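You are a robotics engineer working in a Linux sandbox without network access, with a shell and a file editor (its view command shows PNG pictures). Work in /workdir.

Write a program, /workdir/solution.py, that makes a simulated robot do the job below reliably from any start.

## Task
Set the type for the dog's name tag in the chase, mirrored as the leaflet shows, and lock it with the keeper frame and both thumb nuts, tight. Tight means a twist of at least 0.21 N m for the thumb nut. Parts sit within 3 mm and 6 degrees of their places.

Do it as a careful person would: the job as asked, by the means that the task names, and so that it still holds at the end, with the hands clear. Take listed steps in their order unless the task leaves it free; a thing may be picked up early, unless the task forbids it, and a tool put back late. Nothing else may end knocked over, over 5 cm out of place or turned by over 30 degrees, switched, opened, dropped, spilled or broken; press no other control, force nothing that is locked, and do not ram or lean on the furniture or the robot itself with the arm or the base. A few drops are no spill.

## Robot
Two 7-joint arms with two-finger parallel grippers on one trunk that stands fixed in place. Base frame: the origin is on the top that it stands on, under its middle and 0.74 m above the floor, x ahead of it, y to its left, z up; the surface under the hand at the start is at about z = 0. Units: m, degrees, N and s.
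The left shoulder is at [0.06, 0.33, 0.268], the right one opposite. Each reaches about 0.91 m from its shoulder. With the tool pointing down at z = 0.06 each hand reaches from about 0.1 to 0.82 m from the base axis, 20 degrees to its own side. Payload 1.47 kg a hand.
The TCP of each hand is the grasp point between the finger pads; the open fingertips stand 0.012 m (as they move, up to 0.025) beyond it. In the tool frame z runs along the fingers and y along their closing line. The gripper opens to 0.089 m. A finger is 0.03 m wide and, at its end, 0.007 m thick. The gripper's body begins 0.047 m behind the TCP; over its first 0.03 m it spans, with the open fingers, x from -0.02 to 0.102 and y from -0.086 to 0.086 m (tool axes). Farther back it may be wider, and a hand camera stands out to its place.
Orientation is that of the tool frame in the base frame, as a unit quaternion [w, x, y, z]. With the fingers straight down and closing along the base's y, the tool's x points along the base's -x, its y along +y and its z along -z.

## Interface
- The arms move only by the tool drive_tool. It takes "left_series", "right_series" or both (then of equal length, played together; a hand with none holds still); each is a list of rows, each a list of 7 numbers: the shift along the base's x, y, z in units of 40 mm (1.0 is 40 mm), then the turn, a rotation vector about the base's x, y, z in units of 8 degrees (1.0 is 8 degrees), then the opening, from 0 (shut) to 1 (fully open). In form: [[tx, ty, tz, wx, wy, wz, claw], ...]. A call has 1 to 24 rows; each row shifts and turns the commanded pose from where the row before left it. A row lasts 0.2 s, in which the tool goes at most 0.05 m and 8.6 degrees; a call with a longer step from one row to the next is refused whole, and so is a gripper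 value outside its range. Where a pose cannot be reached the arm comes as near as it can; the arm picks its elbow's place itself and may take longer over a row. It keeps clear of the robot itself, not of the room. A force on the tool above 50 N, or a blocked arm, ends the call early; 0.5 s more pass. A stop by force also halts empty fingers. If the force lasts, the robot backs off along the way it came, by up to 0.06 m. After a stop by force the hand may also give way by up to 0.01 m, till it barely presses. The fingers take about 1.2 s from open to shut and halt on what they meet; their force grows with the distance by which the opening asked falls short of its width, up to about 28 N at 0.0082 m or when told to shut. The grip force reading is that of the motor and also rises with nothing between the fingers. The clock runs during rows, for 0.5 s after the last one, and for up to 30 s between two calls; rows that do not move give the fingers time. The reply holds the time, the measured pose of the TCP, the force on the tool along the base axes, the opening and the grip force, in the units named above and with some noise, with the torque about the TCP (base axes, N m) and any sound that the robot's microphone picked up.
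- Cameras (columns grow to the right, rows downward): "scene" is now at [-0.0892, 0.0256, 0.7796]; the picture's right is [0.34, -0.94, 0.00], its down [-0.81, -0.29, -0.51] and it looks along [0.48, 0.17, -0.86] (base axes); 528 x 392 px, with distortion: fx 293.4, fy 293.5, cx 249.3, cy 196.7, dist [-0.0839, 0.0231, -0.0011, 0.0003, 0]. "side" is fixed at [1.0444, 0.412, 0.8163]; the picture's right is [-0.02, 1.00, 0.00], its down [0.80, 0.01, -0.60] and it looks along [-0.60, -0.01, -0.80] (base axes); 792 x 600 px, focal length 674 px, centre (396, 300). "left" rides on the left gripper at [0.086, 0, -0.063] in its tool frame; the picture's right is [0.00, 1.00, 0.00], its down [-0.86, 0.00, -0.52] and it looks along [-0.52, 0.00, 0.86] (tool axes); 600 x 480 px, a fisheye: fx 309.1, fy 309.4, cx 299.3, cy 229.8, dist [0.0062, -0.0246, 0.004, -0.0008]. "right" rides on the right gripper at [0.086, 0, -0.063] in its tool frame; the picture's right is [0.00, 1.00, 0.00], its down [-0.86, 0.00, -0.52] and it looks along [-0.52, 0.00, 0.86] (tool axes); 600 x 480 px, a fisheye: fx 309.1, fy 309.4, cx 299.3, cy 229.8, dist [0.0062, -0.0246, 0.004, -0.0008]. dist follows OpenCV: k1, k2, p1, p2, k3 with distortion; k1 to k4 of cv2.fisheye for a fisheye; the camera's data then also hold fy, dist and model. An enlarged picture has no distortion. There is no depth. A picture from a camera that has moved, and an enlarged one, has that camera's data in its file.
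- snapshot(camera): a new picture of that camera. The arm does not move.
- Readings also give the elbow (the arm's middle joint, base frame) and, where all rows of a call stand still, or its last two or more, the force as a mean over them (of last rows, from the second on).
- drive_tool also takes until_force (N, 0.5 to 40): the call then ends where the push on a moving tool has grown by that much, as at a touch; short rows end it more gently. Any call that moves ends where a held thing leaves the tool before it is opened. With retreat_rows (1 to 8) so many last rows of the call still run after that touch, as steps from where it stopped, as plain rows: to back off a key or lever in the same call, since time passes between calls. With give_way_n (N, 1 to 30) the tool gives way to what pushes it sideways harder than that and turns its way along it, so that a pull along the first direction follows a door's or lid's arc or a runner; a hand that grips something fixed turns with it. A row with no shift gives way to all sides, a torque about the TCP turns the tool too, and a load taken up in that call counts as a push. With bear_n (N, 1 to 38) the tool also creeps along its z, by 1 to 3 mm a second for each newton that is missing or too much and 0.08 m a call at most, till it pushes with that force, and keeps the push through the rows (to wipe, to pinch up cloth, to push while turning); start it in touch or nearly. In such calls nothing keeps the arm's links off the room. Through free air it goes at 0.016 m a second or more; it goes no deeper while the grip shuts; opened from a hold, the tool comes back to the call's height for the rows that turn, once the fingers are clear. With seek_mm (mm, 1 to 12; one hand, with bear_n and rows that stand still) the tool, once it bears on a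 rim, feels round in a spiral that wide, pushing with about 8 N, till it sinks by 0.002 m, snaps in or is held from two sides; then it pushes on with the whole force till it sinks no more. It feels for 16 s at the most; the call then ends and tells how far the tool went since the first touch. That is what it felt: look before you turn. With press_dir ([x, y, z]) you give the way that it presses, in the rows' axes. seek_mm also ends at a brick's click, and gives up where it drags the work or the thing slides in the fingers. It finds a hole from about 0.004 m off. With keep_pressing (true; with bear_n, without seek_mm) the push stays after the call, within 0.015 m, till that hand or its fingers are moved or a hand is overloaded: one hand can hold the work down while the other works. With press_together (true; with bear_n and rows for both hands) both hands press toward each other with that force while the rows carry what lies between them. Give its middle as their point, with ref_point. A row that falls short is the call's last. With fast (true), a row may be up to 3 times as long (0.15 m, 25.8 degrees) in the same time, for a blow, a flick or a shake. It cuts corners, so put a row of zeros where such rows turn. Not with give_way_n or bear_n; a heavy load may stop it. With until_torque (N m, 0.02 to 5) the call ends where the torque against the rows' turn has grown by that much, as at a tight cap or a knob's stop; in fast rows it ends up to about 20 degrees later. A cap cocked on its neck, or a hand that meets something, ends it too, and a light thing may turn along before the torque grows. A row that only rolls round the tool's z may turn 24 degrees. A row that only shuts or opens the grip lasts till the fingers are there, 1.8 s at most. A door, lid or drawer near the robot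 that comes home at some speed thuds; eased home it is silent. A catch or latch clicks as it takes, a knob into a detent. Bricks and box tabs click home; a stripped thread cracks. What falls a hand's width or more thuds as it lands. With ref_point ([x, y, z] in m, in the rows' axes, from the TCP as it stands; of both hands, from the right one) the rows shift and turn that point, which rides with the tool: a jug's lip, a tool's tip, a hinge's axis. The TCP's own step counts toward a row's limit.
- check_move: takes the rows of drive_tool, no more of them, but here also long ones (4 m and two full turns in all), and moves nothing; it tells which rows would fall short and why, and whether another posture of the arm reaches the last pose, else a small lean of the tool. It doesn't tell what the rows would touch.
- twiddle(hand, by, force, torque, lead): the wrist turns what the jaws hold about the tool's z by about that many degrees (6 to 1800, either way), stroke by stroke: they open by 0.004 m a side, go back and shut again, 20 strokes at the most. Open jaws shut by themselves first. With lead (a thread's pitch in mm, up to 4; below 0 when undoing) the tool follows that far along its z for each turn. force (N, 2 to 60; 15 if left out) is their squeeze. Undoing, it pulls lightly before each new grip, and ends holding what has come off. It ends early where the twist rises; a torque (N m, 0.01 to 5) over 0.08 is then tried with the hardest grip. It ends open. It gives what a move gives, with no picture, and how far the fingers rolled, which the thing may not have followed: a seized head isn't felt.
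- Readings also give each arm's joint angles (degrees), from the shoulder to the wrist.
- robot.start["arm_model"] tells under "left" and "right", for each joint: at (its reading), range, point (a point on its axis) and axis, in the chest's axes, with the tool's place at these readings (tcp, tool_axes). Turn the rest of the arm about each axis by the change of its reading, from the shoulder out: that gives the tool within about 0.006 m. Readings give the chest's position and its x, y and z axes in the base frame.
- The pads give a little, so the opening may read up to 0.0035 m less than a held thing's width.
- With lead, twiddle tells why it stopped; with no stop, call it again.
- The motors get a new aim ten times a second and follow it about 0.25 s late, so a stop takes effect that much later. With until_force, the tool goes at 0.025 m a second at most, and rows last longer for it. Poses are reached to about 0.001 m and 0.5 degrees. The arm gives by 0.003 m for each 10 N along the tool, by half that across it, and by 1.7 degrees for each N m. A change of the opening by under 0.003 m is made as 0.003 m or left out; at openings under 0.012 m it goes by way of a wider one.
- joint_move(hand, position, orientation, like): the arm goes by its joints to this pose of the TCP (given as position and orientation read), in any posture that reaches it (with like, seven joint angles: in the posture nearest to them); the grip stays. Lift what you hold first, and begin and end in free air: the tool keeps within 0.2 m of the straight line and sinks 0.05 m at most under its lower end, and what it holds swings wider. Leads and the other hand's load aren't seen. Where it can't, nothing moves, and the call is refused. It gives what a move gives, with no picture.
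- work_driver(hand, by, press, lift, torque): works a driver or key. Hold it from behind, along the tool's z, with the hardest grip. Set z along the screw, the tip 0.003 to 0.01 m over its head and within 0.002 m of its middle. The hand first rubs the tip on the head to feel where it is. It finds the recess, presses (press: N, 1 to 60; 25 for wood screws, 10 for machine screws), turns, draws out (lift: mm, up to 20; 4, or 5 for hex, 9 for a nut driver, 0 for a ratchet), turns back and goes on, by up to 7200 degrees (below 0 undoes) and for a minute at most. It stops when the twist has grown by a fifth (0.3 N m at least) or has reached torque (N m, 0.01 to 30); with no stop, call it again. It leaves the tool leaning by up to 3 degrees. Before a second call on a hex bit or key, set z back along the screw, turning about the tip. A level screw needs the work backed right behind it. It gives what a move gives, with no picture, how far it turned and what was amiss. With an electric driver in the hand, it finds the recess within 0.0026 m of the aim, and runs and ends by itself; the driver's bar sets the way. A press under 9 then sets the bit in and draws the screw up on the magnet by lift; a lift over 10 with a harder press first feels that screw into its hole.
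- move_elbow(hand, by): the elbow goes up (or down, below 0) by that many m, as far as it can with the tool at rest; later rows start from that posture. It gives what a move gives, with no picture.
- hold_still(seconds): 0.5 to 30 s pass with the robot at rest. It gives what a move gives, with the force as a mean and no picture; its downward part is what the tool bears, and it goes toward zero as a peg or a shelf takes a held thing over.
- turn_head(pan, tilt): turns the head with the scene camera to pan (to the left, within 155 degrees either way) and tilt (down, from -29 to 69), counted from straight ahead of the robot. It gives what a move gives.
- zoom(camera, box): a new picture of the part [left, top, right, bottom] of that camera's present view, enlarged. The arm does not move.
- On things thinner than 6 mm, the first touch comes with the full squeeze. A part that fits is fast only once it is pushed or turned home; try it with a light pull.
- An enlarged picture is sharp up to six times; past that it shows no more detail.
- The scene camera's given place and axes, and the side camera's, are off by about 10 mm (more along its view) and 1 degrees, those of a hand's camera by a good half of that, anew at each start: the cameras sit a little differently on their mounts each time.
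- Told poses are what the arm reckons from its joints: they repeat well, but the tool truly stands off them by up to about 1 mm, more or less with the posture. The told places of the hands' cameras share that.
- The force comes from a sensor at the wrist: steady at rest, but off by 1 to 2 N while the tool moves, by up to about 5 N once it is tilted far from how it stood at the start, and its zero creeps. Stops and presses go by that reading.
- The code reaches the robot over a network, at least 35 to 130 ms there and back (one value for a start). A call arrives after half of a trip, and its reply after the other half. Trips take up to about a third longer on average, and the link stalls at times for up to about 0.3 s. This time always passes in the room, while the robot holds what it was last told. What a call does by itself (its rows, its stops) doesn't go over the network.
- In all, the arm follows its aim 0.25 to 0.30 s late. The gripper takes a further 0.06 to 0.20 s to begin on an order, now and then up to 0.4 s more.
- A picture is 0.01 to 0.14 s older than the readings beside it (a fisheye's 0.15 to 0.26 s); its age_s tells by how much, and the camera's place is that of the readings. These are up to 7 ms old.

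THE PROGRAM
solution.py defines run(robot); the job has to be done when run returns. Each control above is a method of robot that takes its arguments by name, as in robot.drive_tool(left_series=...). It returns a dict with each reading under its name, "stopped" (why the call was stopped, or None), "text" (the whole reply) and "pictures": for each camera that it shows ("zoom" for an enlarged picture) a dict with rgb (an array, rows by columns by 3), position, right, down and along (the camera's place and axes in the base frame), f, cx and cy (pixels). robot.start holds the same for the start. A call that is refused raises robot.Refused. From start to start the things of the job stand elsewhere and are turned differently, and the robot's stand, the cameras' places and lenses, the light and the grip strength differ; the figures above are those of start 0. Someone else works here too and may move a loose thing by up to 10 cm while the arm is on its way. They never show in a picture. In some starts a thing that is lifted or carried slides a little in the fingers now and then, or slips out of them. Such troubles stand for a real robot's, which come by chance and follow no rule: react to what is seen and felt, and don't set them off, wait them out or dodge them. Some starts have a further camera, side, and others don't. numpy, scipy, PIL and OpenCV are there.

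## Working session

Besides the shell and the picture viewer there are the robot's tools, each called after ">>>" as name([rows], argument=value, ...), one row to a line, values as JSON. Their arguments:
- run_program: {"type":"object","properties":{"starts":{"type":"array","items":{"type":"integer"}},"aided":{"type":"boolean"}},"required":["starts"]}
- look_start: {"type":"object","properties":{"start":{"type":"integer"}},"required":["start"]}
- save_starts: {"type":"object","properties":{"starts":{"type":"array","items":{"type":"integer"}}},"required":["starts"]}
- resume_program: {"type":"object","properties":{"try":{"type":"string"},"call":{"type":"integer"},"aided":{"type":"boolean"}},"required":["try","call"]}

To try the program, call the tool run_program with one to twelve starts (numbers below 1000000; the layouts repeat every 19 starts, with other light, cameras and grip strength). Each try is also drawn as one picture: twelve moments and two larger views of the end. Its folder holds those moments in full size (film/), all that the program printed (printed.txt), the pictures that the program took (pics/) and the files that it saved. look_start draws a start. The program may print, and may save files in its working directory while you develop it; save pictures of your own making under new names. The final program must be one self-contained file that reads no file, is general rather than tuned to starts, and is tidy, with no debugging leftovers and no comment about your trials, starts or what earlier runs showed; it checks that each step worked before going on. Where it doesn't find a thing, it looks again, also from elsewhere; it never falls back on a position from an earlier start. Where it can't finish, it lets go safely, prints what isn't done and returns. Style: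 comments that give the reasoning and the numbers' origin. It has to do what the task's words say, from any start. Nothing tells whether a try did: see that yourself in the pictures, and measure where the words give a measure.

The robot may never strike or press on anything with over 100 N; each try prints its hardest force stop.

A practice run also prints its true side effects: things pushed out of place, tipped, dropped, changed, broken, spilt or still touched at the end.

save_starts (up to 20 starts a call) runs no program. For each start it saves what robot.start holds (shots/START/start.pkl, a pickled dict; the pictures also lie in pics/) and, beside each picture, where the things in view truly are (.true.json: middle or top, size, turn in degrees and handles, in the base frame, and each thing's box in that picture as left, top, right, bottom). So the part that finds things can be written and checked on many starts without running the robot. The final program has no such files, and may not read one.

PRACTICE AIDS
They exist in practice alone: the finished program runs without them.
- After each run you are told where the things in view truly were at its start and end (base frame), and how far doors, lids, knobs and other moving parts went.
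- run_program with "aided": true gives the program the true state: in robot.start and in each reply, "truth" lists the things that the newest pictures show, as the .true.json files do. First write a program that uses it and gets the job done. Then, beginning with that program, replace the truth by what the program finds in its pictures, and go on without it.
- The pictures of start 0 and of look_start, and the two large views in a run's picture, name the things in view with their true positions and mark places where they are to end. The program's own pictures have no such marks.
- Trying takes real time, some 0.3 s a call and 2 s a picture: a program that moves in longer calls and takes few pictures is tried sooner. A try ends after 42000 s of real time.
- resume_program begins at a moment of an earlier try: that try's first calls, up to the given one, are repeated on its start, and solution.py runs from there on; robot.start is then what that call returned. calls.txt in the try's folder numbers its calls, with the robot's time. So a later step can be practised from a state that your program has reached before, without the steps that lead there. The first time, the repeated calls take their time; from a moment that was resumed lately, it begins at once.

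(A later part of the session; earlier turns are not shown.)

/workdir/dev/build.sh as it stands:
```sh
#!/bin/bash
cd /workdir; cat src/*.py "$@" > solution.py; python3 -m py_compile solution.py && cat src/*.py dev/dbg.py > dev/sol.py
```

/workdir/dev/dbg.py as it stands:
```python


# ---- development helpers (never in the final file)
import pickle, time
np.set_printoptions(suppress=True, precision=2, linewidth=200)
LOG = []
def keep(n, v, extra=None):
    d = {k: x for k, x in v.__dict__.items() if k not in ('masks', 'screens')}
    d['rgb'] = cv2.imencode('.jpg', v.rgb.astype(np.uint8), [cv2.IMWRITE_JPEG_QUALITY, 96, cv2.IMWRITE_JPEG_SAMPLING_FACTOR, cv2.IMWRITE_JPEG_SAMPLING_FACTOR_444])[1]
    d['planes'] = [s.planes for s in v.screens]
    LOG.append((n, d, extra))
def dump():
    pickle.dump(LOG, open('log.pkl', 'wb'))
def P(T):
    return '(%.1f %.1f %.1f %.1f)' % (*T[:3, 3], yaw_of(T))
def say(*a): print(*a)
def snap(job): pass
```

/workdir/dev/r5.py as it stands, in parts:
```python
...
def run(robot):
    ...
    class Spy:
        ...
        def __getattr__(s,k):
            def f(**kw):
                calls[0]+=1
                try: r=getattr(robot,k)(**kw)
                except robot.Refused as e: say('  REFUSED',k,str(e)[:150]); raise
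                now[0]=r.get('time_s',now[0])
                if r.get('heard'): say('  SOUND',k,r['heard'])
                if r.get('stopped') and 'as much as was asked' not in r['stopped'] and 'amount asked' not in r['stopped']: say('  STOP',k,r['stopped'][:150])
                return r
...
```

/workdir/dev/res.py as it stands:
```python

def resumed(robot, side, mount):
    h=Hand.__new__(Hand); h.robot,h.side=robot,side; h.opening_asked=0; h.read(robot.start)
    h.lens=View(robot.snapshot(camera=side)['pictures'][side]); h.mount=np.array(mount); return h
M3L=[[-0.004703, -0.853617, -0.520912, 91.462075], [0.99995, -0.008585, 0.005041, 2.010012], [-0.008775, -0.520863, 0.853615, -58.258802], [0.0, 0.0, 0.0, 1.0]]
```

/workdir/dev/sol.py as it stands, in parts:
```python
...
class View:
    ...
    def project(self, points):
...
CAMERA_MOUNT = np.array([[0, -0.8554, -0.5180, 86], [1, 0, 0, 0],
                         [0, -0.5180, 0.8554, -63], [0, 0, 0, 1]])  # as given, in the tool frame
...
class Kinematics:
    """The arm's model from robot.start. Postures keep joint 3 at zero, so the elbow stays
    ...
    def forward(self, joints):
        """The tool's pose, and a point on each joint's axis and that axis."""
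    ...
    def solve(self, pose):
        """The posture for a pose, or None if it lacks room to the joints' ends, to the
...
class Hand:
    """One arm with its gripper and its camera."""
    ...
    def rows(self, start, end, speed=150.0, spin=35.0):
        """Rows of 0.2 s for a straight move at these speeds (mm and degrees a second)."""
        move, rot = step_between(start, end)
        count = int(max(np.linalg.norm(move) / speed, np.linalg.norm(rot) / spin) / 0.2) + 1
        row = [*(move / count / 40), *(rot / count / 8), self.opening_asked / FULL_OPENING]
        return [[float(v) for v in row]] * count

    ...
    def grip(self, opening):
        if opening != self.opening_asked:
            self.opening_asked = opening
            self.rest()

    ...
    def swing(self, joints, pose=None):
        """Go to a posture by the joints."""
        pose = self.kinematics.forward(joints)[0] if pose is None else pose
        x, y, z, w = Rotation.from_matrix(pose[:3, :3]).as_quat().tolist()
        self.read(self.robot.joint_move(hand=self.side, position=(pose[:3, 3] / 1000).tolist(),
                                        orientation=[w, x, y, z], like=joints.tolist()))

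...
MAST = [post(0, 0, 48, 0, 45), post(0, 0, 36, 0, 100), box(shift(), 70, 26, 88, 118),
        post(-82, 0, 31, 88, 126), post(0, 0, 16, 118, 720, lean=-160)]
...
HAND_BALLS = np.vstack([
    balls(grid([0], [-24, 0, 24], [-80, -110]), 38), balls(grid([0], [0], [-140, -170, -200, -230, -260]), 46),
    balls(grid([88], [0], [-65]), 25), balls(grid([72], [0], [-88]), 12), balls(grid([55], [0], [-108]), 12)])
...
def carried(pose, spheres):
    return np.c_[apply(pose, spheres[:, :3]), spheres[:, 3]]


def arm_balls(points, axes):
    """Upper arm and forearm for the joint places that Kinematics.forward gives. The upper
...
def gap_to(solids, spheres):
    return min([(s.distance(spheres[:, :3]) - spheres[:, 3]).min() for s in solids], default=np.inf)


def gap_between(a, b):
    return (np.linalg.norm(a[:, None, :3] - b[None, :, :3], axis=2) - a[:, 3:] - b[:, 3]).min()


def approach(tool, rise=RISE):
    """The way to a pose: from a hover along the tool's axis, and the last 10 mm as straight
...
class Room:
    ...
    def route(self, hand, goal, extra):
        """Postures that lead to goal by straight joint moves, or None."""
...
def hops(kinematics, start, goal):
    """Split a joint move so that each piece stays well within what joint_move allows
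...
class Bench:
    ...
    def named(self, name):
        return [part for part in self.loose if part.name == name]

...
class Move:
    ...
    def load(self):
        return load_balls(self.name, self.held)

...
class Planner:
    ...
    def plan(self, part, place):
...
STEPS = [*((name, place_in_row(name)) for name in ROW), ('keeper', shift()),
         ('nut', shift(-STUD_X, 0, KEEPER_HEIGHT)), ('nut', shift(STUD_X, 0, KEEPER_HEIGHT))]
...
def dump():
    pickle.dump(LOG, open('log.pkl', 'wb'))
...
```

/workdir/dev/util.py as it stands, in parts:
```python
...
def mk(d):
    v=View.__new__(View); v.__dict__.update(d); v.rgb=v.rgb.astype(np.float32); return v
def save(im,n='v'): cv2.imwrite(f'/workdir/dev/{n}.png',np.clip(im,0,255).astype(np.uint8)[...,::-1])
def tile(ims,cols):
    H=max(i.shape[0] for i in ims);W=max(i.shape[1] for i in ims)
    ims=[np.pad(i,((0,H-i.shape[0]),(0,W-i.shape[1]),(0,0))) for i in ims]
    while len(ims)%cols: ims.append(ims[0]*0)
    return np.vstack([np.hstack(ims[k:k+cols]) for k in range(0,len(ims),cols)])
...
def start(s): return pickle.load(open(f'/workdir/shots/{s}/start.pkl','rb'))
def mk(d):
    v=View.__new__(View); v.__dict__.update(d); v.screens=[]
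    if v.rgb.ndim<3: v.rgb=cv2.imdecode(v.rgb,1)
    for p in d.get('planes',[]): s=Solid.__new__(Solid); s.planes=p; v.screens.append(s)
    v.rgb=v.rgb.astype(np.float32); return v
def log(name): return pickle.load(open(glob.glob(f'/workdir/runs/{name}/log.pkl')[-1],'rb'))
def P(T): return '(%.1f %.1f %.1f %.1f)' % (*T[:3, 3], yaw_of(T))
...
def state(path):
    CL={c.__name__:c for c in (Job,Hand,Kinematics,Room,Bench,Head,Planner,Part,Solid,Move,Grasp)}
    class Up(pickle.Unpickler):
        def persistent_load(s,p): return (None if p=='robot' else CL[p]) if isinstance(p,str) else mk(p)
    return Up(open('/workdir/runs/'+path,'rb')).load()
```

```bash
cd /workdir; cut -c1-200 runs/035_start38/say.txt | head -70
```

```text
[139 0s L0] ADV 0  
[139 0s L0]   recover 0.0 (402.7 285.1 112.8 -134.1)
[161 140s L9]   ways [0.64 0.57 0.64 0.56 0.34 0.33 0.34 0.32]
[161 140s L9]   suspect [360.14 239.34  27.  ] [360.43 239.66  29.84] [-0.96 -0.07 -0.26] 0.93 0.64
[161 140s L9] ADV 0  doubt
[167 174s L9] bone right [-19.96   0.     0.2    0.98  -0.    -0.17  25.7 ] 132 False (288.4 326.6 12.5 -135.0) [-0.71 -0.71  0.  ]
[169 180s L9]   gripped 25.9 25.7
[175 192s L9]   down True [-0.18  0.18 -0.56] [-0.1 -0.4 -1.3]
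[177 194s L9] ADV 0 lost doubt
[200 228s L18]   ways [0.56 0.43 0.57 0.43 0.33 0.38 0.34 0.38]
[200 228s L18]   suspect [277.21 315.69  13.  ] [275.81 314.76  10.92] [-0.71 -0.71 -0.02] 0.9 0.57
[200 228s L18] ADV 0  doubt
[200 228s L18] ADV 0  
[206 251s L18] bone right [20.9  -0.   36.57 -0.93  0.   -0.37 21.7 ] 45 False (324.0 362.0 0.0 -135.0) [0. 0. 1.]
[208 256s L18]   gripped 22.1 21.7
[211 260s L18]   REFUSED joint_move it found no way there; nothing moved
[211 260s L18] ADV 0  
[211 260s L18]   recover 22.1 (239.9 200.9 130.0 -162.1)
[216 269s L18]   down True [ 0.11  1.03 -0.03] [-0.4  0.3  0.4]
[241 305s L27]   ways [0.62 0.45 0.6  0.45 0.37 0.36 0.36 0.36]
[241 305s L27]   suspect [277.49 317.28  13.  ] [276.21 315.07  10.69] [-0.71 -0.71 -0.02] 0.92 0.62
[241 305s L27] ADV 0  doubt
[241 305s L27] ADV 0  
[246 328s L27] bone right [-20.9    0.    36.57   0.93  -0.    -0.37  21.7 ] 46 False (324.0 362.0 0.0 45.0) [0. 0. 1.]
[248 333s L27]   gripped 22.1 21.7
[251 337s L27]   REFUSED joint_move it found no way there; nothing moved
[251 337s L27] ADV 0  
[251 337s L27]   recover 22.1 (236.4 202.1 130.6 -162.5)
[256 346s L27]   down True [0.31 0.52 0.39] [-0.1  0.   0.4]
[281 382s L36]   ways [0.61 0.48 0.61 0.48 0.31 0.35 0.31 0.34]
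[281 382s L36]   suspect [278.07 317.1   13.  ] [277.13 315.72  11.09] [-0.7  -0.71 -0.02] 0.9 0.61
[281 382s L36] ADV 0  doubt
[281 382s L36] ADV 0  
[286 404s L36] bone right [20.9  -0.   36.57 -0.93  0.   -0.37 21.7 ] 45 False (324.0 362.0 0.0 -135.0) [0. 0. 1.]
[288 409s L36]   gripped 22.1 21.7
[291 413s L36]   REFUSED joint_move it found no way there; nothing moved
[291 413s L36] ADV 0  
[291 413s L36]   recover 22.1 (236.8 202.0 130.5 -161.9)
[296 422s L36]   down True [-0.03  0.07  0.25] [0.  0.2 0.6]
[321 458s L45]   ways [0.6  0.45 0.55 0.44 0.34 0.31 0.37 0.31]
[321 458s L45]   suspect [278.57 317.38  13.  ] [277.34 315.54  11.35] [-0.7  -0.71 -0.01] 0.89 0.6
[321 458s L45] ADV 0  doubt
[321 458s L45] ADV 0  
[326 484s L45] bone right [-20.9    0.    36.57   0.93  -0.    -0.37  21.7 ] 44 False (324.0 362.0 0.0 45.0) [0. 0. 1.]
[328 490s L45]   gripped 22.1 21.7
[331 493s L45]   REFUSED joint_move it found no way there; nothing moved
[331 493s L45] ADV 0  
[331 493s L45]   recover 22.1 (242.9 200.0 130.2 -161.8)
[336 502s L45]   down True [0.83 0.18 0.26] [0.  0.1 0.7]
[361 538s L54]   ways [0.6  0.42 0.58 0.48 0.36 0.36 0.36 0.31]
[361 538s L54]   suspect [279.61 317.33  13.  ] [277.71 315.43  11.09] [-0.7  -0.71 -0.02] 0.91 0.6
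[361 538s L54] ADV 0  doubt
[361 538s L54] ADV 0  
[366 562s L54] bone right [-20.9    0.    36.57   0.93  -0.    -0.37  21.7 ] 45 False (324.0 362.0 0.0 45.0) [0. 0. 1.]
[368 568s L54]   gripped 22.1 21.7
[371 572s L54]   REFUSED joint_move it found no way there; nothing moved
[371 572s L54] ADV 0  
[371 572s L54]   recover 22.1 (227.9 204.4 130.5 -159.4)
[376 581s L54]   down True [-0.22  0.17  0.4 ] [ 0.  -0.1  0.9]
[401 616s L63]   ways [0.59 0.52 0.59 0.5  0.36 0.28 0.36 0.34]
[401 616s L63]   suspect [278.97 317.18  13.  ] [277.74 315.42  11.37] [-0.7  -0.71 -0.02] 0.9 0.59
[401 616s L63] ADV 0  doubt
[401 616s L63] ADV 0  
[406 640s L63] bone right [-20.9    0.    36.57   0.93  -0.    -0.37  21.7 ] 44 False (324.0 362.0 0.0 45.0) [0. 0. 1.]
[408 646s L63]   gripped 22.1 21.7
[409 648s L63]   STOP drive_tool stopped in row 7 (right hand): the held thing left the tool; the commanded pose is now the measured one
[409 648s L63]   TROUBLE stopped in row 7 (right hand): the held thing left the tool; the commanded pose is now the measured one
[409 648s L63] ADV 0  
[409 648s L63]   recover 0.0 (247.7 286.0 93.9 -134.6)
[434 684s L72]   ways [0.62 0.39 0.61 0.4  0.26 0.31 0.28 0.3 ]
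```

```bash
cd /workdir/dev; ls ../runs/035_start38/ | head -8; sed -n '205,213p' ../runs/035_start38/calls.txt; cat > t2.py <<'EOF'
from util import *
j=state('035_start38/state_200.pkl'); b=j.bench; p=b.named('bone')[0]
m=j.planner.plan(p,STEPS[0][1]); h=m.hand
a=h.kinematics.solve(approach(m.source@m.grasp.tool)[0]); q=h.kinematics.solve(approach(m.goal@m.grasp.tool)[0]); h.joints=a
print(h.side,a,q,h.kinematics.range.T)
ex=np.vstack([m.grasp.fingers,m.grasp.load])
for via in j.room.route(h,q,ex):
    for hop in hops(h.kinematics,h.joints,via):
        T,pts,ax=h.kinematics.forward(hop); arm=arm_balls(pts,ax); grip=carried(T,np.vstack([HAND_BALLS,ex])); w=np.vstack([arm,grip])
        print(hop,P(T),T[:3,2],pts[4],'mast',gap_to(MAST,w).round(),'bases',gap_to(j.room.bases,grip).round(),gap_to(j.room.bases[:2],arm).round(),'other',gap_between(w,j.room.other_arm[h]).round(), 'fore',gap_between(grip[:6],arm[6:]).round(),gap_between(grip[11:],arm[6:]).round()); h.joints=hop
EOF
python3 t2.py
```

```text
calls.txt
film
film.png
log.pkl
pics
printed.txt
say.txt
solution.py
205 250.9 s drive_tool
206 251.0 s check_move
207 254.8 s drive_tool
208 256.4 s drive_tool
209 258.4 s drive_tool
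210 260.1 s joint_move
211 261.3 s drive_tool
212 262.7 s joint_move
213 263.7 s drive_tool
right [  74.84   31.18    0.    104.16  -25.68   26.9  -128.81] [  74.98   41.43    0.     96.9  -127.08   35.56  145.11] [[-175. -116. -175.   -3. -175.  -95. -175.]
 [ 175.  118.  175.  181.  175.  178.  175.]]
[  74.84   22.9     0.    103.48    0.     53.62 -128.81] (206.4 210.8 130.0 -156.3) [ 0.  0. -1.] [186.58 137.4  376.82] mast 124.0 bases 76.0 92.0 other 69.0 fore 58.0 80.0
[  74.98   41.43    0.     96.9  -127.08   35.56  145.11] (309.2 347.1 98.4 45.0) [ 0.66  0.66 -0.37] [194.41 171.26 248.68] mast 92.0 bases 67.0 68.0 other 32.0 fore 57.0 80.0
```

```bash
cd /workdir/dev; cat > r8.py <<'EOF'
def run(robot):
    h=resumed(robot,'right',CAMERA_MOUNT); h.kinematics=Kinematics(pickle.load(open('/workdir/shots/0/start.pkl','rb')),'right')
    print(h.joints,P(h.pose))
    q=np.array([74.98,41.43,0,96.9,-127.08,35.56,145.11]); a=h.joints.copy()
    T=h.kinematics.forward(q)[0]
    print(robot.check_move(right_series=[h.rows(h.pose,T,1e5,1e5)[0]])['text'][:400])
    for f in (1,.5,.75,.9,1):
        try: h.swing(a+(q-a)*f); print(f,h.joints,P(h.pose))
        except robot.Refused as e: print(f,e)
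EOF
cd ..; dev/build.sh dev/dbg.py dev/res.py dev/r8.py; ls shots | tr '\n' ' '
```

```text
0 1 10 11 12 13 14 15 16 17 18 19 2 20 3 33 4 5 6 7 8 9 
```

>>> resume_program(try="035_start38", call=210)

```text
start 38: the program ran to its end; ended at 275 s after 7 calls; force stops 0; side effects: none; picture: runs/036_start38/film.png
truly, at the start (base frame, m): paw block middle [0.753, 0.35, 0.018], turned 110.0 degrees; letter m block middle [0.779, 0.409, 0.018], turned 174.0 degrees; letter a block middle [0.565, 0.561, 0.018], turned 38.0 degrees; letter p block middle [0.698, 0.575, 0.018], turned 64.0 degrees; letter l block middle [0.384, 0.133, 0.018], turned 118.0 degrees; letter e block middle [0.527, 0.322, 0.018], turned -17.0 degrees; bone block middle [0.503, 0.364, 0.018], turned 32.0 degrees; keeper frame middle [0.227, -0.079, 0.016], turned -139.0 degrees; thumb nut middle [0.517, 0.222, 0.007], turned 59.0 degrees; thumb nut middle [0.099, 0.073, 0.007], turned 13.0 degrees; leaflet middle [0.575, 0.018, 0.133], turned -138.0 degrees; letter t block middle [0.646, 0.396, 0.018], turned -133.0 degrees; frame rest middle [0.227, -0.079, 0.006], turned -139.0 degrees
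truly, at the end (base frame, m): paw block middle [0.753, 0.35, 0.018], turned 110.0 degrees; letter m block middle [0.779, 0.409, 0.018], turned 174.0 degrees; letter a block middle [0.565, 0.561, 0.018], turned 38.0 degrees; letter p block middle [0.698, 0.575, 0.018], turned 64.0 degrees; letter l block middle [0.384, 0.133, 0.018], turned 118.0 degrees; letter e block middle [0.527, 0.322, 0.018], turned -17.0 degrees; bone block middle [0.402, 0.285, 0.04], turned -2.0 degrees; keeper frame middle [0.227, -0.079, 0.016], turned -139.0 degrees; thumb nut middle [0.517, 0.222, 0.007], turned 59.0 degrees; thumb nut middle [0.099, 0.073, 0.007], turned 13.0 degrees; letter t block middle [0.646, 0.396, 0.018], turned -133.0 degrees; leaflet middle [0.575, 0.018, 0.133], turned -138.0 degrees; frame rest middle [0.227, -0.079, 0.006], turned -139.0 degrees
[  68.2   22.7    3.6  103.7   -1.9   53.2 -125.4] (239.5 201.5 131.1 -161.9)
every row is in reach
1 [  75.8   41.5   -0.8   96.9 -126.8   35.5  145.6] (309.1 346.9 97.8 44.5)
0.5 [ 70.5  32.    3.1 100.4 -65.5  44.7  10.4] (346.1 252.6 121.4 107.8)
0.75 [ 73.1  36.7   1.   98.5 -95.5  39.8  77. ] (344.6 304.2 119.4 92.3)
0.9 [  73.1   39.6    1.7   97.7 -115.1   37.9  117.6] (326.7 331.8 109.4 77.6)
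1 [  75.7   41.4   -1.    96.9 -127.    35.1  145.8] (309.2 346.3 98.2 44.2)
```

```bash
cd /workdir/dev; cat >> t2.py <<'EOF'
print(P(m.goal),P(approach(m.goal@m.grasp.tool)[0]))
a=np.array([68.2,22.7,3.6,103.7,-1.9,53.2,-125.4])
print(hops(h.kinematics,a,q)); print(np.array([h.kinematics.forward(x)[0][:3,3] for x in np.linspace(a,q,9)]))
EOF
python3 t2.py | tail -12; sed -i "s/except robot.Refused as e: say('  REFUSED',k,str(e)\[:150\])/except robot.Refused as e: say('  REFUSED',k,str(e)[:150],{a:np.round(b,3).tolist() for a,b in kw.items() if a in('like','position','orientation')})/" r5.py; grep -c orientation r5.py
python3 - <<'EOF'
import json
c=json.load(open('/workdir/dev/cfg.json')); c['resume']='/workdir/runs/035_start38/state_200.pkl'; json.dump(c,open('/workdir/dev/cfg.json','w'))
EOF
```

```text
[  74.98   41.43    0.     96.9  -127.08   35.56  145.11] (309.2 347.1 98.4 45.0) [ 0.66  0.66 -0.37] [194.41 171.26 248.68] mast 92.0 bases 67.0 68.0 other 32.0 fore 57.0 80.0
(324.0 362.0 0.0 -135.0) (309.2 347.3 98.6 45.0)
[array([  74.98,   41.43,    0.  ,   96.9 , -127.08,   35.56,  145.11])]
[[239.43 201.72 131.33]
 [276.49 203.74 121.46]
 [308.12 213.61 118.22]
 [331.81 230.5  119.  ]
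 [345.94 252.75 121.05]
 [349.91 278.09 121.81]
 [344.09 303.94 119.17]
 [329.82 327.72 111.62]
 [309.17 347.13  98.39]]
1
```

```bash
cd /workdir; cat dev/cfg.json; echo; grep -n "REFUSED" dev/r5.py | cut -c1-250; grep -n "def swing_to_alone" -A 12 src/f_task.py
```

```text
{"drops": {"38": [[2, "lift", 40], [3, "hover", 20], [7, "hover", 10], [8, "hover", 25], [9, "mid", 40, 0, -90]]}, "resume": "/workdir/runs/035_start38/state_200.pkl"}
13:                except robot.Refused as e: say('  REFUSED',k,str(e)[:150],{a:np.round(b,3).tolist() for a,b in kw.items() if a in('like','position','orientation')}); raise
158:    def swing_to_alone(self, hand, goal, load):
159-        path = self.room.route(hand, goal, np.vstack([finger_balls(hand.opening), load]))
160-        if path is None:
161-            raise Trouble('there is no free way')
162-        for via in path:
163-            for hop in hops(hand.kinematics, hand.joints, via):
164-                hand.swing(hop)
165-                if hand.stopped:
166-                    raise Trouble(hand.stopped)
167-
168-    def is_parked(self, hand):
169-        return np.abs(hand.joints - self.room.parked[hand]).max() < 8
170-
```

```bash
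cd /workdir; cat > dev/stop1.py <<'EOF'
_sw=Hand.swing
def sw(self,joints,pose=None):
    print('swing',self.side,self.joints,'->',joints)
    try: _sw(self,joints,pose)
    except self.robot.Refused as e: print('REFUSED',e); raise RuntimeError
Hand.swing=sw
EOF
dev/build.sh dev/dbg.py dev/r5.py dev/stop1.py
```

```text
(no output)
```

>>> resume_program(try="035_start38", call=200)

```text
start 38: the program ran to its end; ended at 1411 s after 714 calls; force stops 0; side effects: none; picture: runs/037_start38/film.png
truly, at the start (base frame, m): paw block middle [0.753, 0.35, 0.018], turned 110.0 degrees; letter m block middle [0.779, 0.409, 0.018], turned 174.0 degrees; letter a block middle [0.565, 0.561, 0.018], turned 38.0 degrees; letter p block middle [0.698, 0.575, 0.018], turned 64.0 degrees; letter l block middle [0.384, 0.133, 0.018], turned 118.0 degrees; letter e block middle [0.527, 0.322, 0.018], turned -17.0 degrees; bone block middle [0.503, 0.364, 0.018], turned 32.0 degrees; keeper frame middle [0.227, -0.079, 0.016], turned -139.0 degrees; thumb nut middle [0.517, 0.222, 0.007], turned 59.0 degrees; thumb nut middle [0.099, 0.073, 0.007], turned 13.0 degrees; leaflet middle [0.575, 0.018, 0.133], turned -138.0 degrees; letter t block middle [0.646, 0.396, 0.018], turned -133.0 degrees; frame rest middle [0.227, -0.079, 0.006], turned -139.0 degrees
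truly, at the end (base frame, m): paw block middle [0.323, 0.208, 0.03], turned -135.0 degrees; letter m block middle [0.338, 0.223, 0.03], turned -135.0 degrees; letter a block middle [0.353, 0.236, 0.03], turned -135.0 degrees; letter p block middle [0.365, 0.249, 0.03], turned -135.0 degrees; letter l block middle [0.376, 0.261, 0.03], turned -135.0 degrees; letter e block middle [0.387, 0.271, 0.03], turned -135.0 degrees; bone block middle [0.401, 0.285, 0.03], turned 45.0 degrees; keeper frame middle [0.438, 0.209, 0.004], turned 38.0 degrees; thumb nut middle [0.517, 0.222, 0.007], turned 59.0 degrees; thumb nut middle [0.099, 0.073, 0.007], turned 13.0 degrees
.5 -155.7] -> [ -1.58  -6.44   0.   132.43  22.63  69.3   47.46]
keeper: no hand can take the keeper where it is
swing left [ -1.6  -6.4   0.  132.2  22.5  69.4  47.5] -> [ 17.84 -12.07   0.   134.61  -0.    57.47  17.83]
swing left [ 17.4 -12.    0.4 134.5   0.   57.5  18. ] -> [ 17.84 -12.07   0.   134.61  -0.    57.47 167.83]
swing left [ 15.6 -12.    2.1 134.5   0.4  57.4 167.3] -> [ -4.03   4.43   0.   119.88  21.66  71.61  46.17]
swing left [ -3.5   4.4  -0.5 119.9  21.7  71.6  46.2] -> [ 24.   -21.65   0.   143.18   0.    58.47  23.99]
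swing left [ 23.8 -21.9   0.2 143.3   0.1  58.4  23.8] -> [  24.    -21.65    0.    143.18    0.     58.47 -156.01]
swing left [  25.3  -21.6   -1.2  143.2   -0.5   58.5 -155.5] -> [ -1.56  -6.47   0.   132.46  22.64  69.29  47.48]
keeper: no hand can take the keeper where it is
swing left [ -2.1  -6.6   0.7 132.5  22.6  69.3  47.8] -> [ 17.8  -12.06   0.   134.6   -0.    57.46  17.8 ]
swing left [ 16.5 -12.1   1.4 134.6   0.2  57.5  17.9] -> [ 17.8  -12.06   0.   134.6   -0.    57.46 167.8 ]
swing left [ 14.5 -12.1   3.1 134.6   0.8  57.4 167.1] -> [ -4.06   4.45   0.   119.85  21.65  71.62  46.15]
swing left [ -3.8   4.6  -0.3 119.7  21.6  71.8  46.3] -> [ 24.17 -22.26   0.   143.68   0.    58.58  24.16]
swing left [ 23.5 -22.3   0.7 143.7   0.2  58.6  24.1] -> [  24.17  -22.26    0.    143.68    0.     58.58 -155.84]
swing left [  25.9  -22.3   -1.7  143.7   -0.6   58.5 -155.3] -> [ -1.6   -7.04   0.   133.06  22.63  69.28  47.44]
keeper: no hand can take the keeper where it is
swing left [ -2.4  -7.1   0.8 133.1  22.7  69.3  47.5] -> [ 17.8  -12.07   0.   134.6   -0.    57.46  17.79]
swing left [ 16.7 -12.1   1.1 134.6   0.1  57.4  17.8] -> [ 17.8  -12.07   0.   134.6   -0.    57.46 167.79]
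swing left [ 15.9 -12.    1.9 134.6   0.5  57.4 167.3] -> [ -4.06   4.45   0.   119.85  21.65  71.63  46.15]
swing left [ -3.9   4.3  -0.1 120.   21.6  71.6  46.2] -> [ 24.64 -21.98   0.   143.45   0.    58.53  24.63]
swing left [ 25.  -21.9  -0.5 143.4  -0.1  58.4  24.9] -> [  24.64  -21.98    0.    143.45    0.     58.53 -155.37]
swing left [  26.1  -21.9   -1.5  143.3   -0.6   58.6 -154.7] -> [ -1.14  -7.06   0.   133.11  22.77  69.11  47.79]
keeper: no hand can take the keeper where it is
swing left [ -1.8  -6.9   0.5 132.9  22.8  69.3  47.7] -> [ 20.02 -13.33   0.    62.89  -0.   130.43   0.02]
swing right [ 20.3 -13.4  -0.3  62.9   0.2 130.4   0.1] -> [ 20.   -13.33   0.    62.9    0.01 130.42   0.01]
DONE 7 []
real 1231
```

```bash
cd /workdir; dev/build.sh dev/dbg.py dev/r5.py; grep -v "tracked\|ADV\|chase (\|at grasp\|ways\|  in True\|slid True\|gripped" runs/037_start38/say.txt | cut -c1-170 | head -70; head -8 runs/037_start38/printed.txt
```

```text
[206 238s L0] bone right [20.9  -0.   36.57 -0.93  0.   -0.37 21.7 ] 45 False (324.0 362.0 0.0 -135.0) [0. 0. 1.]
[209 246s L0]   TROUBLE the bone did not come up with the fingers
[209 246s L0]   recover 0.0 (246.5 286.0 93.5 -134.9)
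[234 282s L9]   suspect [400.51 288.53  34.  ] [401.43 286.48  39.51] [-0.  0.  1.] 0.6 0.64
[238 302s L9] bone left [-0.   -0.   40.62  0.    0.   -1.   21.7 ] 11 False (440.5 167.5 0.0 -135.0) [0. 0. 1.]
[242 311s L9]   STOP joint_move stopped (left hand): the held thing left the tool; the commanded pose is now the measured one
[242 311s L9]   TROUBLE stopped (left hand): the held thing left the tool; the commanded pose is now the measured one
[242 311s L9]   recover 0.0 (440.3 166.7 103.4 44.8)
[266 346s L18]   suspect [438.72 168.28   6.  ] [438.33 168.91  16.15] [0.01 0.   1.  ] 0.3 0.6
[287 386s L27]   suspect [440.14 167.97   6.  ] [438.33 168.97  16.3 ] [-0. -0.  1.] 0.32 0.59
[311 430s L36]   suspect [438.25 169.54   6.  ] [438.24 169.04  16.38] [0.01 0.   1.  ] 0.32 0.61
[316 445s L38] bone left [ 0.    0.   38.57  0.   -0.   -1.   21.7 ] 13 True (401.9 284.4 12.1 -135.0) [0. 0. 1.]
[333 465s L46]   in False (-0.5 0.3 0.2 0.1) [1.23 0.02 1.55]
[337 470s L47]   set bone (0.4 -0.3 -0.0 -0.4) 1.0
[342 474s L49] E left [ 9.35  0.   38.57  0.   -0.   -1.   21.7 ] 30 True (387.5 270.1 12.1 -135.0) [0. 0. 1.]
[360 496s L57]   slid False (-0.9 -0.2 -0.1 0.1)
[363 499s L58]   set E (-0.6 -0.0 0.0 0.1) 0.87
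[368 507s L60] L left [10.1   0.   38.57  0.   -0.   -1.   21.7 ] 31 True (377.1 259.6 12.1 -135.0) [0. 0. 1.]
[375 518s L62]   DROP [2, 'lift', 40]
[378 522s L62]   TROUBLE dropped on purpose
[378 522s L62]   recover 0.0 (380.4 153.2 104.3 125.4)
[402 558s L71]   suspect [432.02 151.59   6.  ] [432.79 150.94   5.24] [ 0.97  0.26 -0.01] 0.92 0.58
[405 575s L72]   set bone (-0.6 -1.1 0.0 -0.0) 1.0
[406 575s L73]   set E (-0.7 -0.6 0.0 0.1) 1.0
[410 582s L73] L left [-24.92   0.    31.42   0.87  -0.    -0.5   21.7 ] 58 False (285.0 323.2 0.0 -105.0) [0. 0. 1.]
[415 594s L73]   SOUND joint_move thud, thud
[415 594s L73]   STOP joint_move stopped (left hand): the held thing left the tool; the commanded pose is now the measured one
[415 594s L73]   TROUBLE stopped (left hand): the held thing left the tool; the commanded pose is now the measured one
[415 594s L73]   recover 0.0 (383.5 511.4 197.7 -12.8)
[437 624s L82]   suspect [480.7  506.47   6.  ] [479.32 506.51   4.95] [-0.81  0.59 -0.  ] 0.91 0.53
[440 641s L83]   set bone (-0.6 -0.5 0.0 -0.2) 1.0
[441 641s L84]   set E (-0.6 -0.1 0.0 0.0) 1.0
[445 649s L84] L left [-24.92   0.    31.42   0.87  -0.    -0.5   21.7 ] 56 False (285.0 323.2 0.0 -105.0) [0. 0. 1.]
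[453 670s L84]   down True [ 0.49  0.51 -1.32] [ 1.6  1.1 -0.2]
[462 684s L86] L right [10.1   0.   38.57  0.   -0.   -1.   21.7 ] 40 True (377.1 259.6 12.1 -135.0) [0. 0. 1.]
[485 712s L96]   set L (0.2 -0.5 -0.0 0.4) 0.99
[493 721s L98] P left [ 8.6   0.   38.57  0.   -0.   -1.   21.7 ] 30 True (366.1 248.7 12.1 -135.0) [0. 0. 1.]
[502 737s L100]   DROP [3, 'hover', 20]
[505 741s L100]   TROUBLE dropped on purpose
[505 741s L100]   recover 0.0 (368.4 241.8 119.1 -132.9)
[527 773s L109]   suspect [334.12 217.78  20.  ] [336.47 218.73  23.13] [-0.66 -0.75 -0.03] 0.98 0.63
[531 800s L109] P left [-22.83 -14.4   17.8    0.97   0.26   0.    35.6 ] 168 False (267.8 318.6 8.5 -75.0) [0.97 0.26 0.  ]
[538 817s L109]   down True [ 0.19  0.2  -0.99] [ 0.6 -0.2  0.3]
[562 852s L118]   suspect [285.4  323.51   6.  ] [285.15 322.65   6.7 ] [ 0.96  0.26 -0.01] 0.93 0.59
[565 869s L119]   set bone (-0.6 -0.9 0.0 -0.2) 1.0
[566 869s L120]   set E (-0.6 -0.4 0.0 0.1) 1.0
[567 869s L121]   set L (-0.5 -0.8 0.0 0.1) 1.0
[571 875s L121] P left [-23.04   0.    35.27   0.93  -0.    -0.37  21.7 ] 54 False (440.5 167.5 0.0 -135.0) [0. 0. 1.]
[579 896s L121]   down True [-0.61 -0.26 -0.69] [ 1.6  0.8 -0.2]
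[587 905s L123] P left [ 8.6   0.   38.57  0.   -0.   -1.   21.7 ] 22 True (366.1 248.7 12.1 -135.0) [0. 0. 1.]
[608 928s L132]   set P (0.1 -0.0 -0.0 -0.5) 0.99
[613 933s L134] A left [ 7.6   0.   38.57  0.   -0.   -1.   21.7 ] 30 True (353.4 236.0 12.1 -135.0) [0. 0. 1.]
[634 958s L143]   set A (0.0 0.1 0.0 -0.5) 0.99
[639 964s L145] M left [ 1.29 -0.   40.97 -0.26  0.   -0.97 21.7 ] 8 False (285.0 323.2 0.0 -75.0) [0. 0. 1.]
[646 976s L147]   SOUND joint_move thud
[646 976s L147]   STOP joint_move stopped (left hand): the held thing left the tool; the commanded pose is now the measured one
[646 976s L147]   TROUBLE stopped (left hand): the held thing left the tool; the commanded pose is now the measured one
[646 976s L147]   recover 0.0 (599.5 318.7 153.4 37.6)
[668 1007s L156]   suspect [636.95 336.89   6.  ] [637.6  336.84  17.39] [-0.  0.  1.] 0.59 0.67
[671 1023s L157]   set bone (-0.3 -0.7 0.0 -0.3) 1.0
[672 1023s L158]   set E (-0.4 -0.3 0.0 -0.1) 1.0
[673 1023s L159]   set L (-0.5 -0.6 0.0 -0.1) 0.98
[674 1023s L160]   set P (-0.6 -0.3 0.0 -0.2) 1.0
[675 1023s L161]   set A (-0.6 -0.1 0.0 -0.2) 0.98
[681 1031s L163] M left [ 6.6   0.   38.57  0.   -0.   -1.   21.7 ] 29 True (339.2 221.8 12.1 -135.0) [0. 0. 1.]
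[707 1059s L174]   set M (-0.3 -0.2 -0.0 0.2) 1.0
[712 1065s L176] paw left [ 6.1   0.   38.57  0.   -0.   -1.   21.7 ] 29 True (324.0 206.7 12.1 -135.0) [0. 0. 1.]
[737 1095s L187]   set paw (0.0 0.3 0.0 -0.0) 1.0
[743 1103s L189] keeper left [ 0.    0.   24.59  0.   -0.   -1.   50.  ] 26 True (362.8 245.3 22.1 -135.0) [0. 0. 1.]
[752 1124s L191]   DROP [7, 'hover', 10]
swing left [   3.8  -48.5    0.   172.9   -0.1   55.6 -116. ] -> [ 20.02 -13.33   0.    62.89  -0.   130.43   0.02]
swing right [ 19.3 -13.4   0.3  62.9   0.3 130.3  -0.2] -> [ 47.07   8.89   0.15  83.53 -12.69  78.6  -64.51]
swing right [ 44.4   8.9   3.2  83.6 -13.4  78.6 -64.1] -> [  74.84   31.18    0.    104.16  -25.68   26.9  -128.81]
bone: the bone did not come up with the fingers
swing right [  71.1   22.1    5.9  107.4  -26.    33.2 -129.2] -> [ 45.55   4.38   2.95  85.15 -13.    81.81 -64.59]
swing right [ 48.9   4.3  -0.7  85.2 -12.8  81.7 -64.9] -> [ 20.   -13.33   0.    62.9    0.01 130.42   0.01]
swing left [ 19.  -13.3   0.7  62.8   0.2 130.5  -0.3] -> [  4.84 -55.7    0.   163.32   0.    72.38   4.83]
swing left [  4.8 -55.6   0.2 163.3  -0.1  72.4   5. ] -> [  4.84 -55.7    0.   163.32   0.    72.38 154.83]
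```

```bash
cd /workdir/dev; grep -n "keeper\|suspect" ../runs/037_start38/say.txt | tail -22 | head -6 | cut -c1-170; cat > t2.py <<'EOF'
from util import *
L=log('037_start38'); ims=[]
def paint(v):
    m=v.masks; o=np.zeros_like(v.rgb)
    for k,c in dict(table=(0,120,0),brass=(255,200,0),blue=(0,0,255),red=(255,0,0),dark=(60,0,60),grey=(160,160,160)).items(): o[m[k]>0]=c
    return o
for i in (12,14,16):
    v=mk(L[i][1]); c=v.project(np.array([[438,169,18.]]))[0].astype(int); 
    for im in (v.rgb,paint(v)): ims.append(cv2.resize(im[c[1]-50:c[1]+50,c[0]-50:c[0]+50],(200,200)))
a=tile(ims,6)
ks=[i for i,e in enumerate(L) if 'examine' in e[0] and i>190][:9]
b=tile([cv2.resize(mk(L[i][1]).rgb,(400,320)) for i in (ks[3],ks[5],ks[7])],3)
save(np.vstack([a,b]))
EOF
python3 t2.py
```

```text
19:[287 386s L27]   suspect [440.14 167.97   6.  ] [438.33 168.97  16.3 ] [-0. -0.  1.] 0.32 0.59
21:[311 430s L36]   suspect [438.25 169.54   6.  ] [438.24 169.04  16.38] [0.01 0.   1.  ] 0.32 0.61
58:[402 558s L71]   suspect [432.02 151.59   6.  ] [432.79 150.94   5.24] [ 0.97  0.26 -0.01] 0.92 0.58
71:[437 624s L82]   suspect [480.7  506.47   6.  ] [479.32 506.51   4.95] [-0.81  0.59 -0.  ] 0.91 0.53
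102:[527 773s L109]   suspect [334.12 217.78  20.  ] [336.47 218.73  23.13] [-0.66 -0.75 -0.03] 0.98 0.63
109:[562 852s L118]   suspect [285.4  323.51   6.  ] [285.15 322.65   6.7 ] [ 0.96  0.26 -0.01] 0.93 0.59
```

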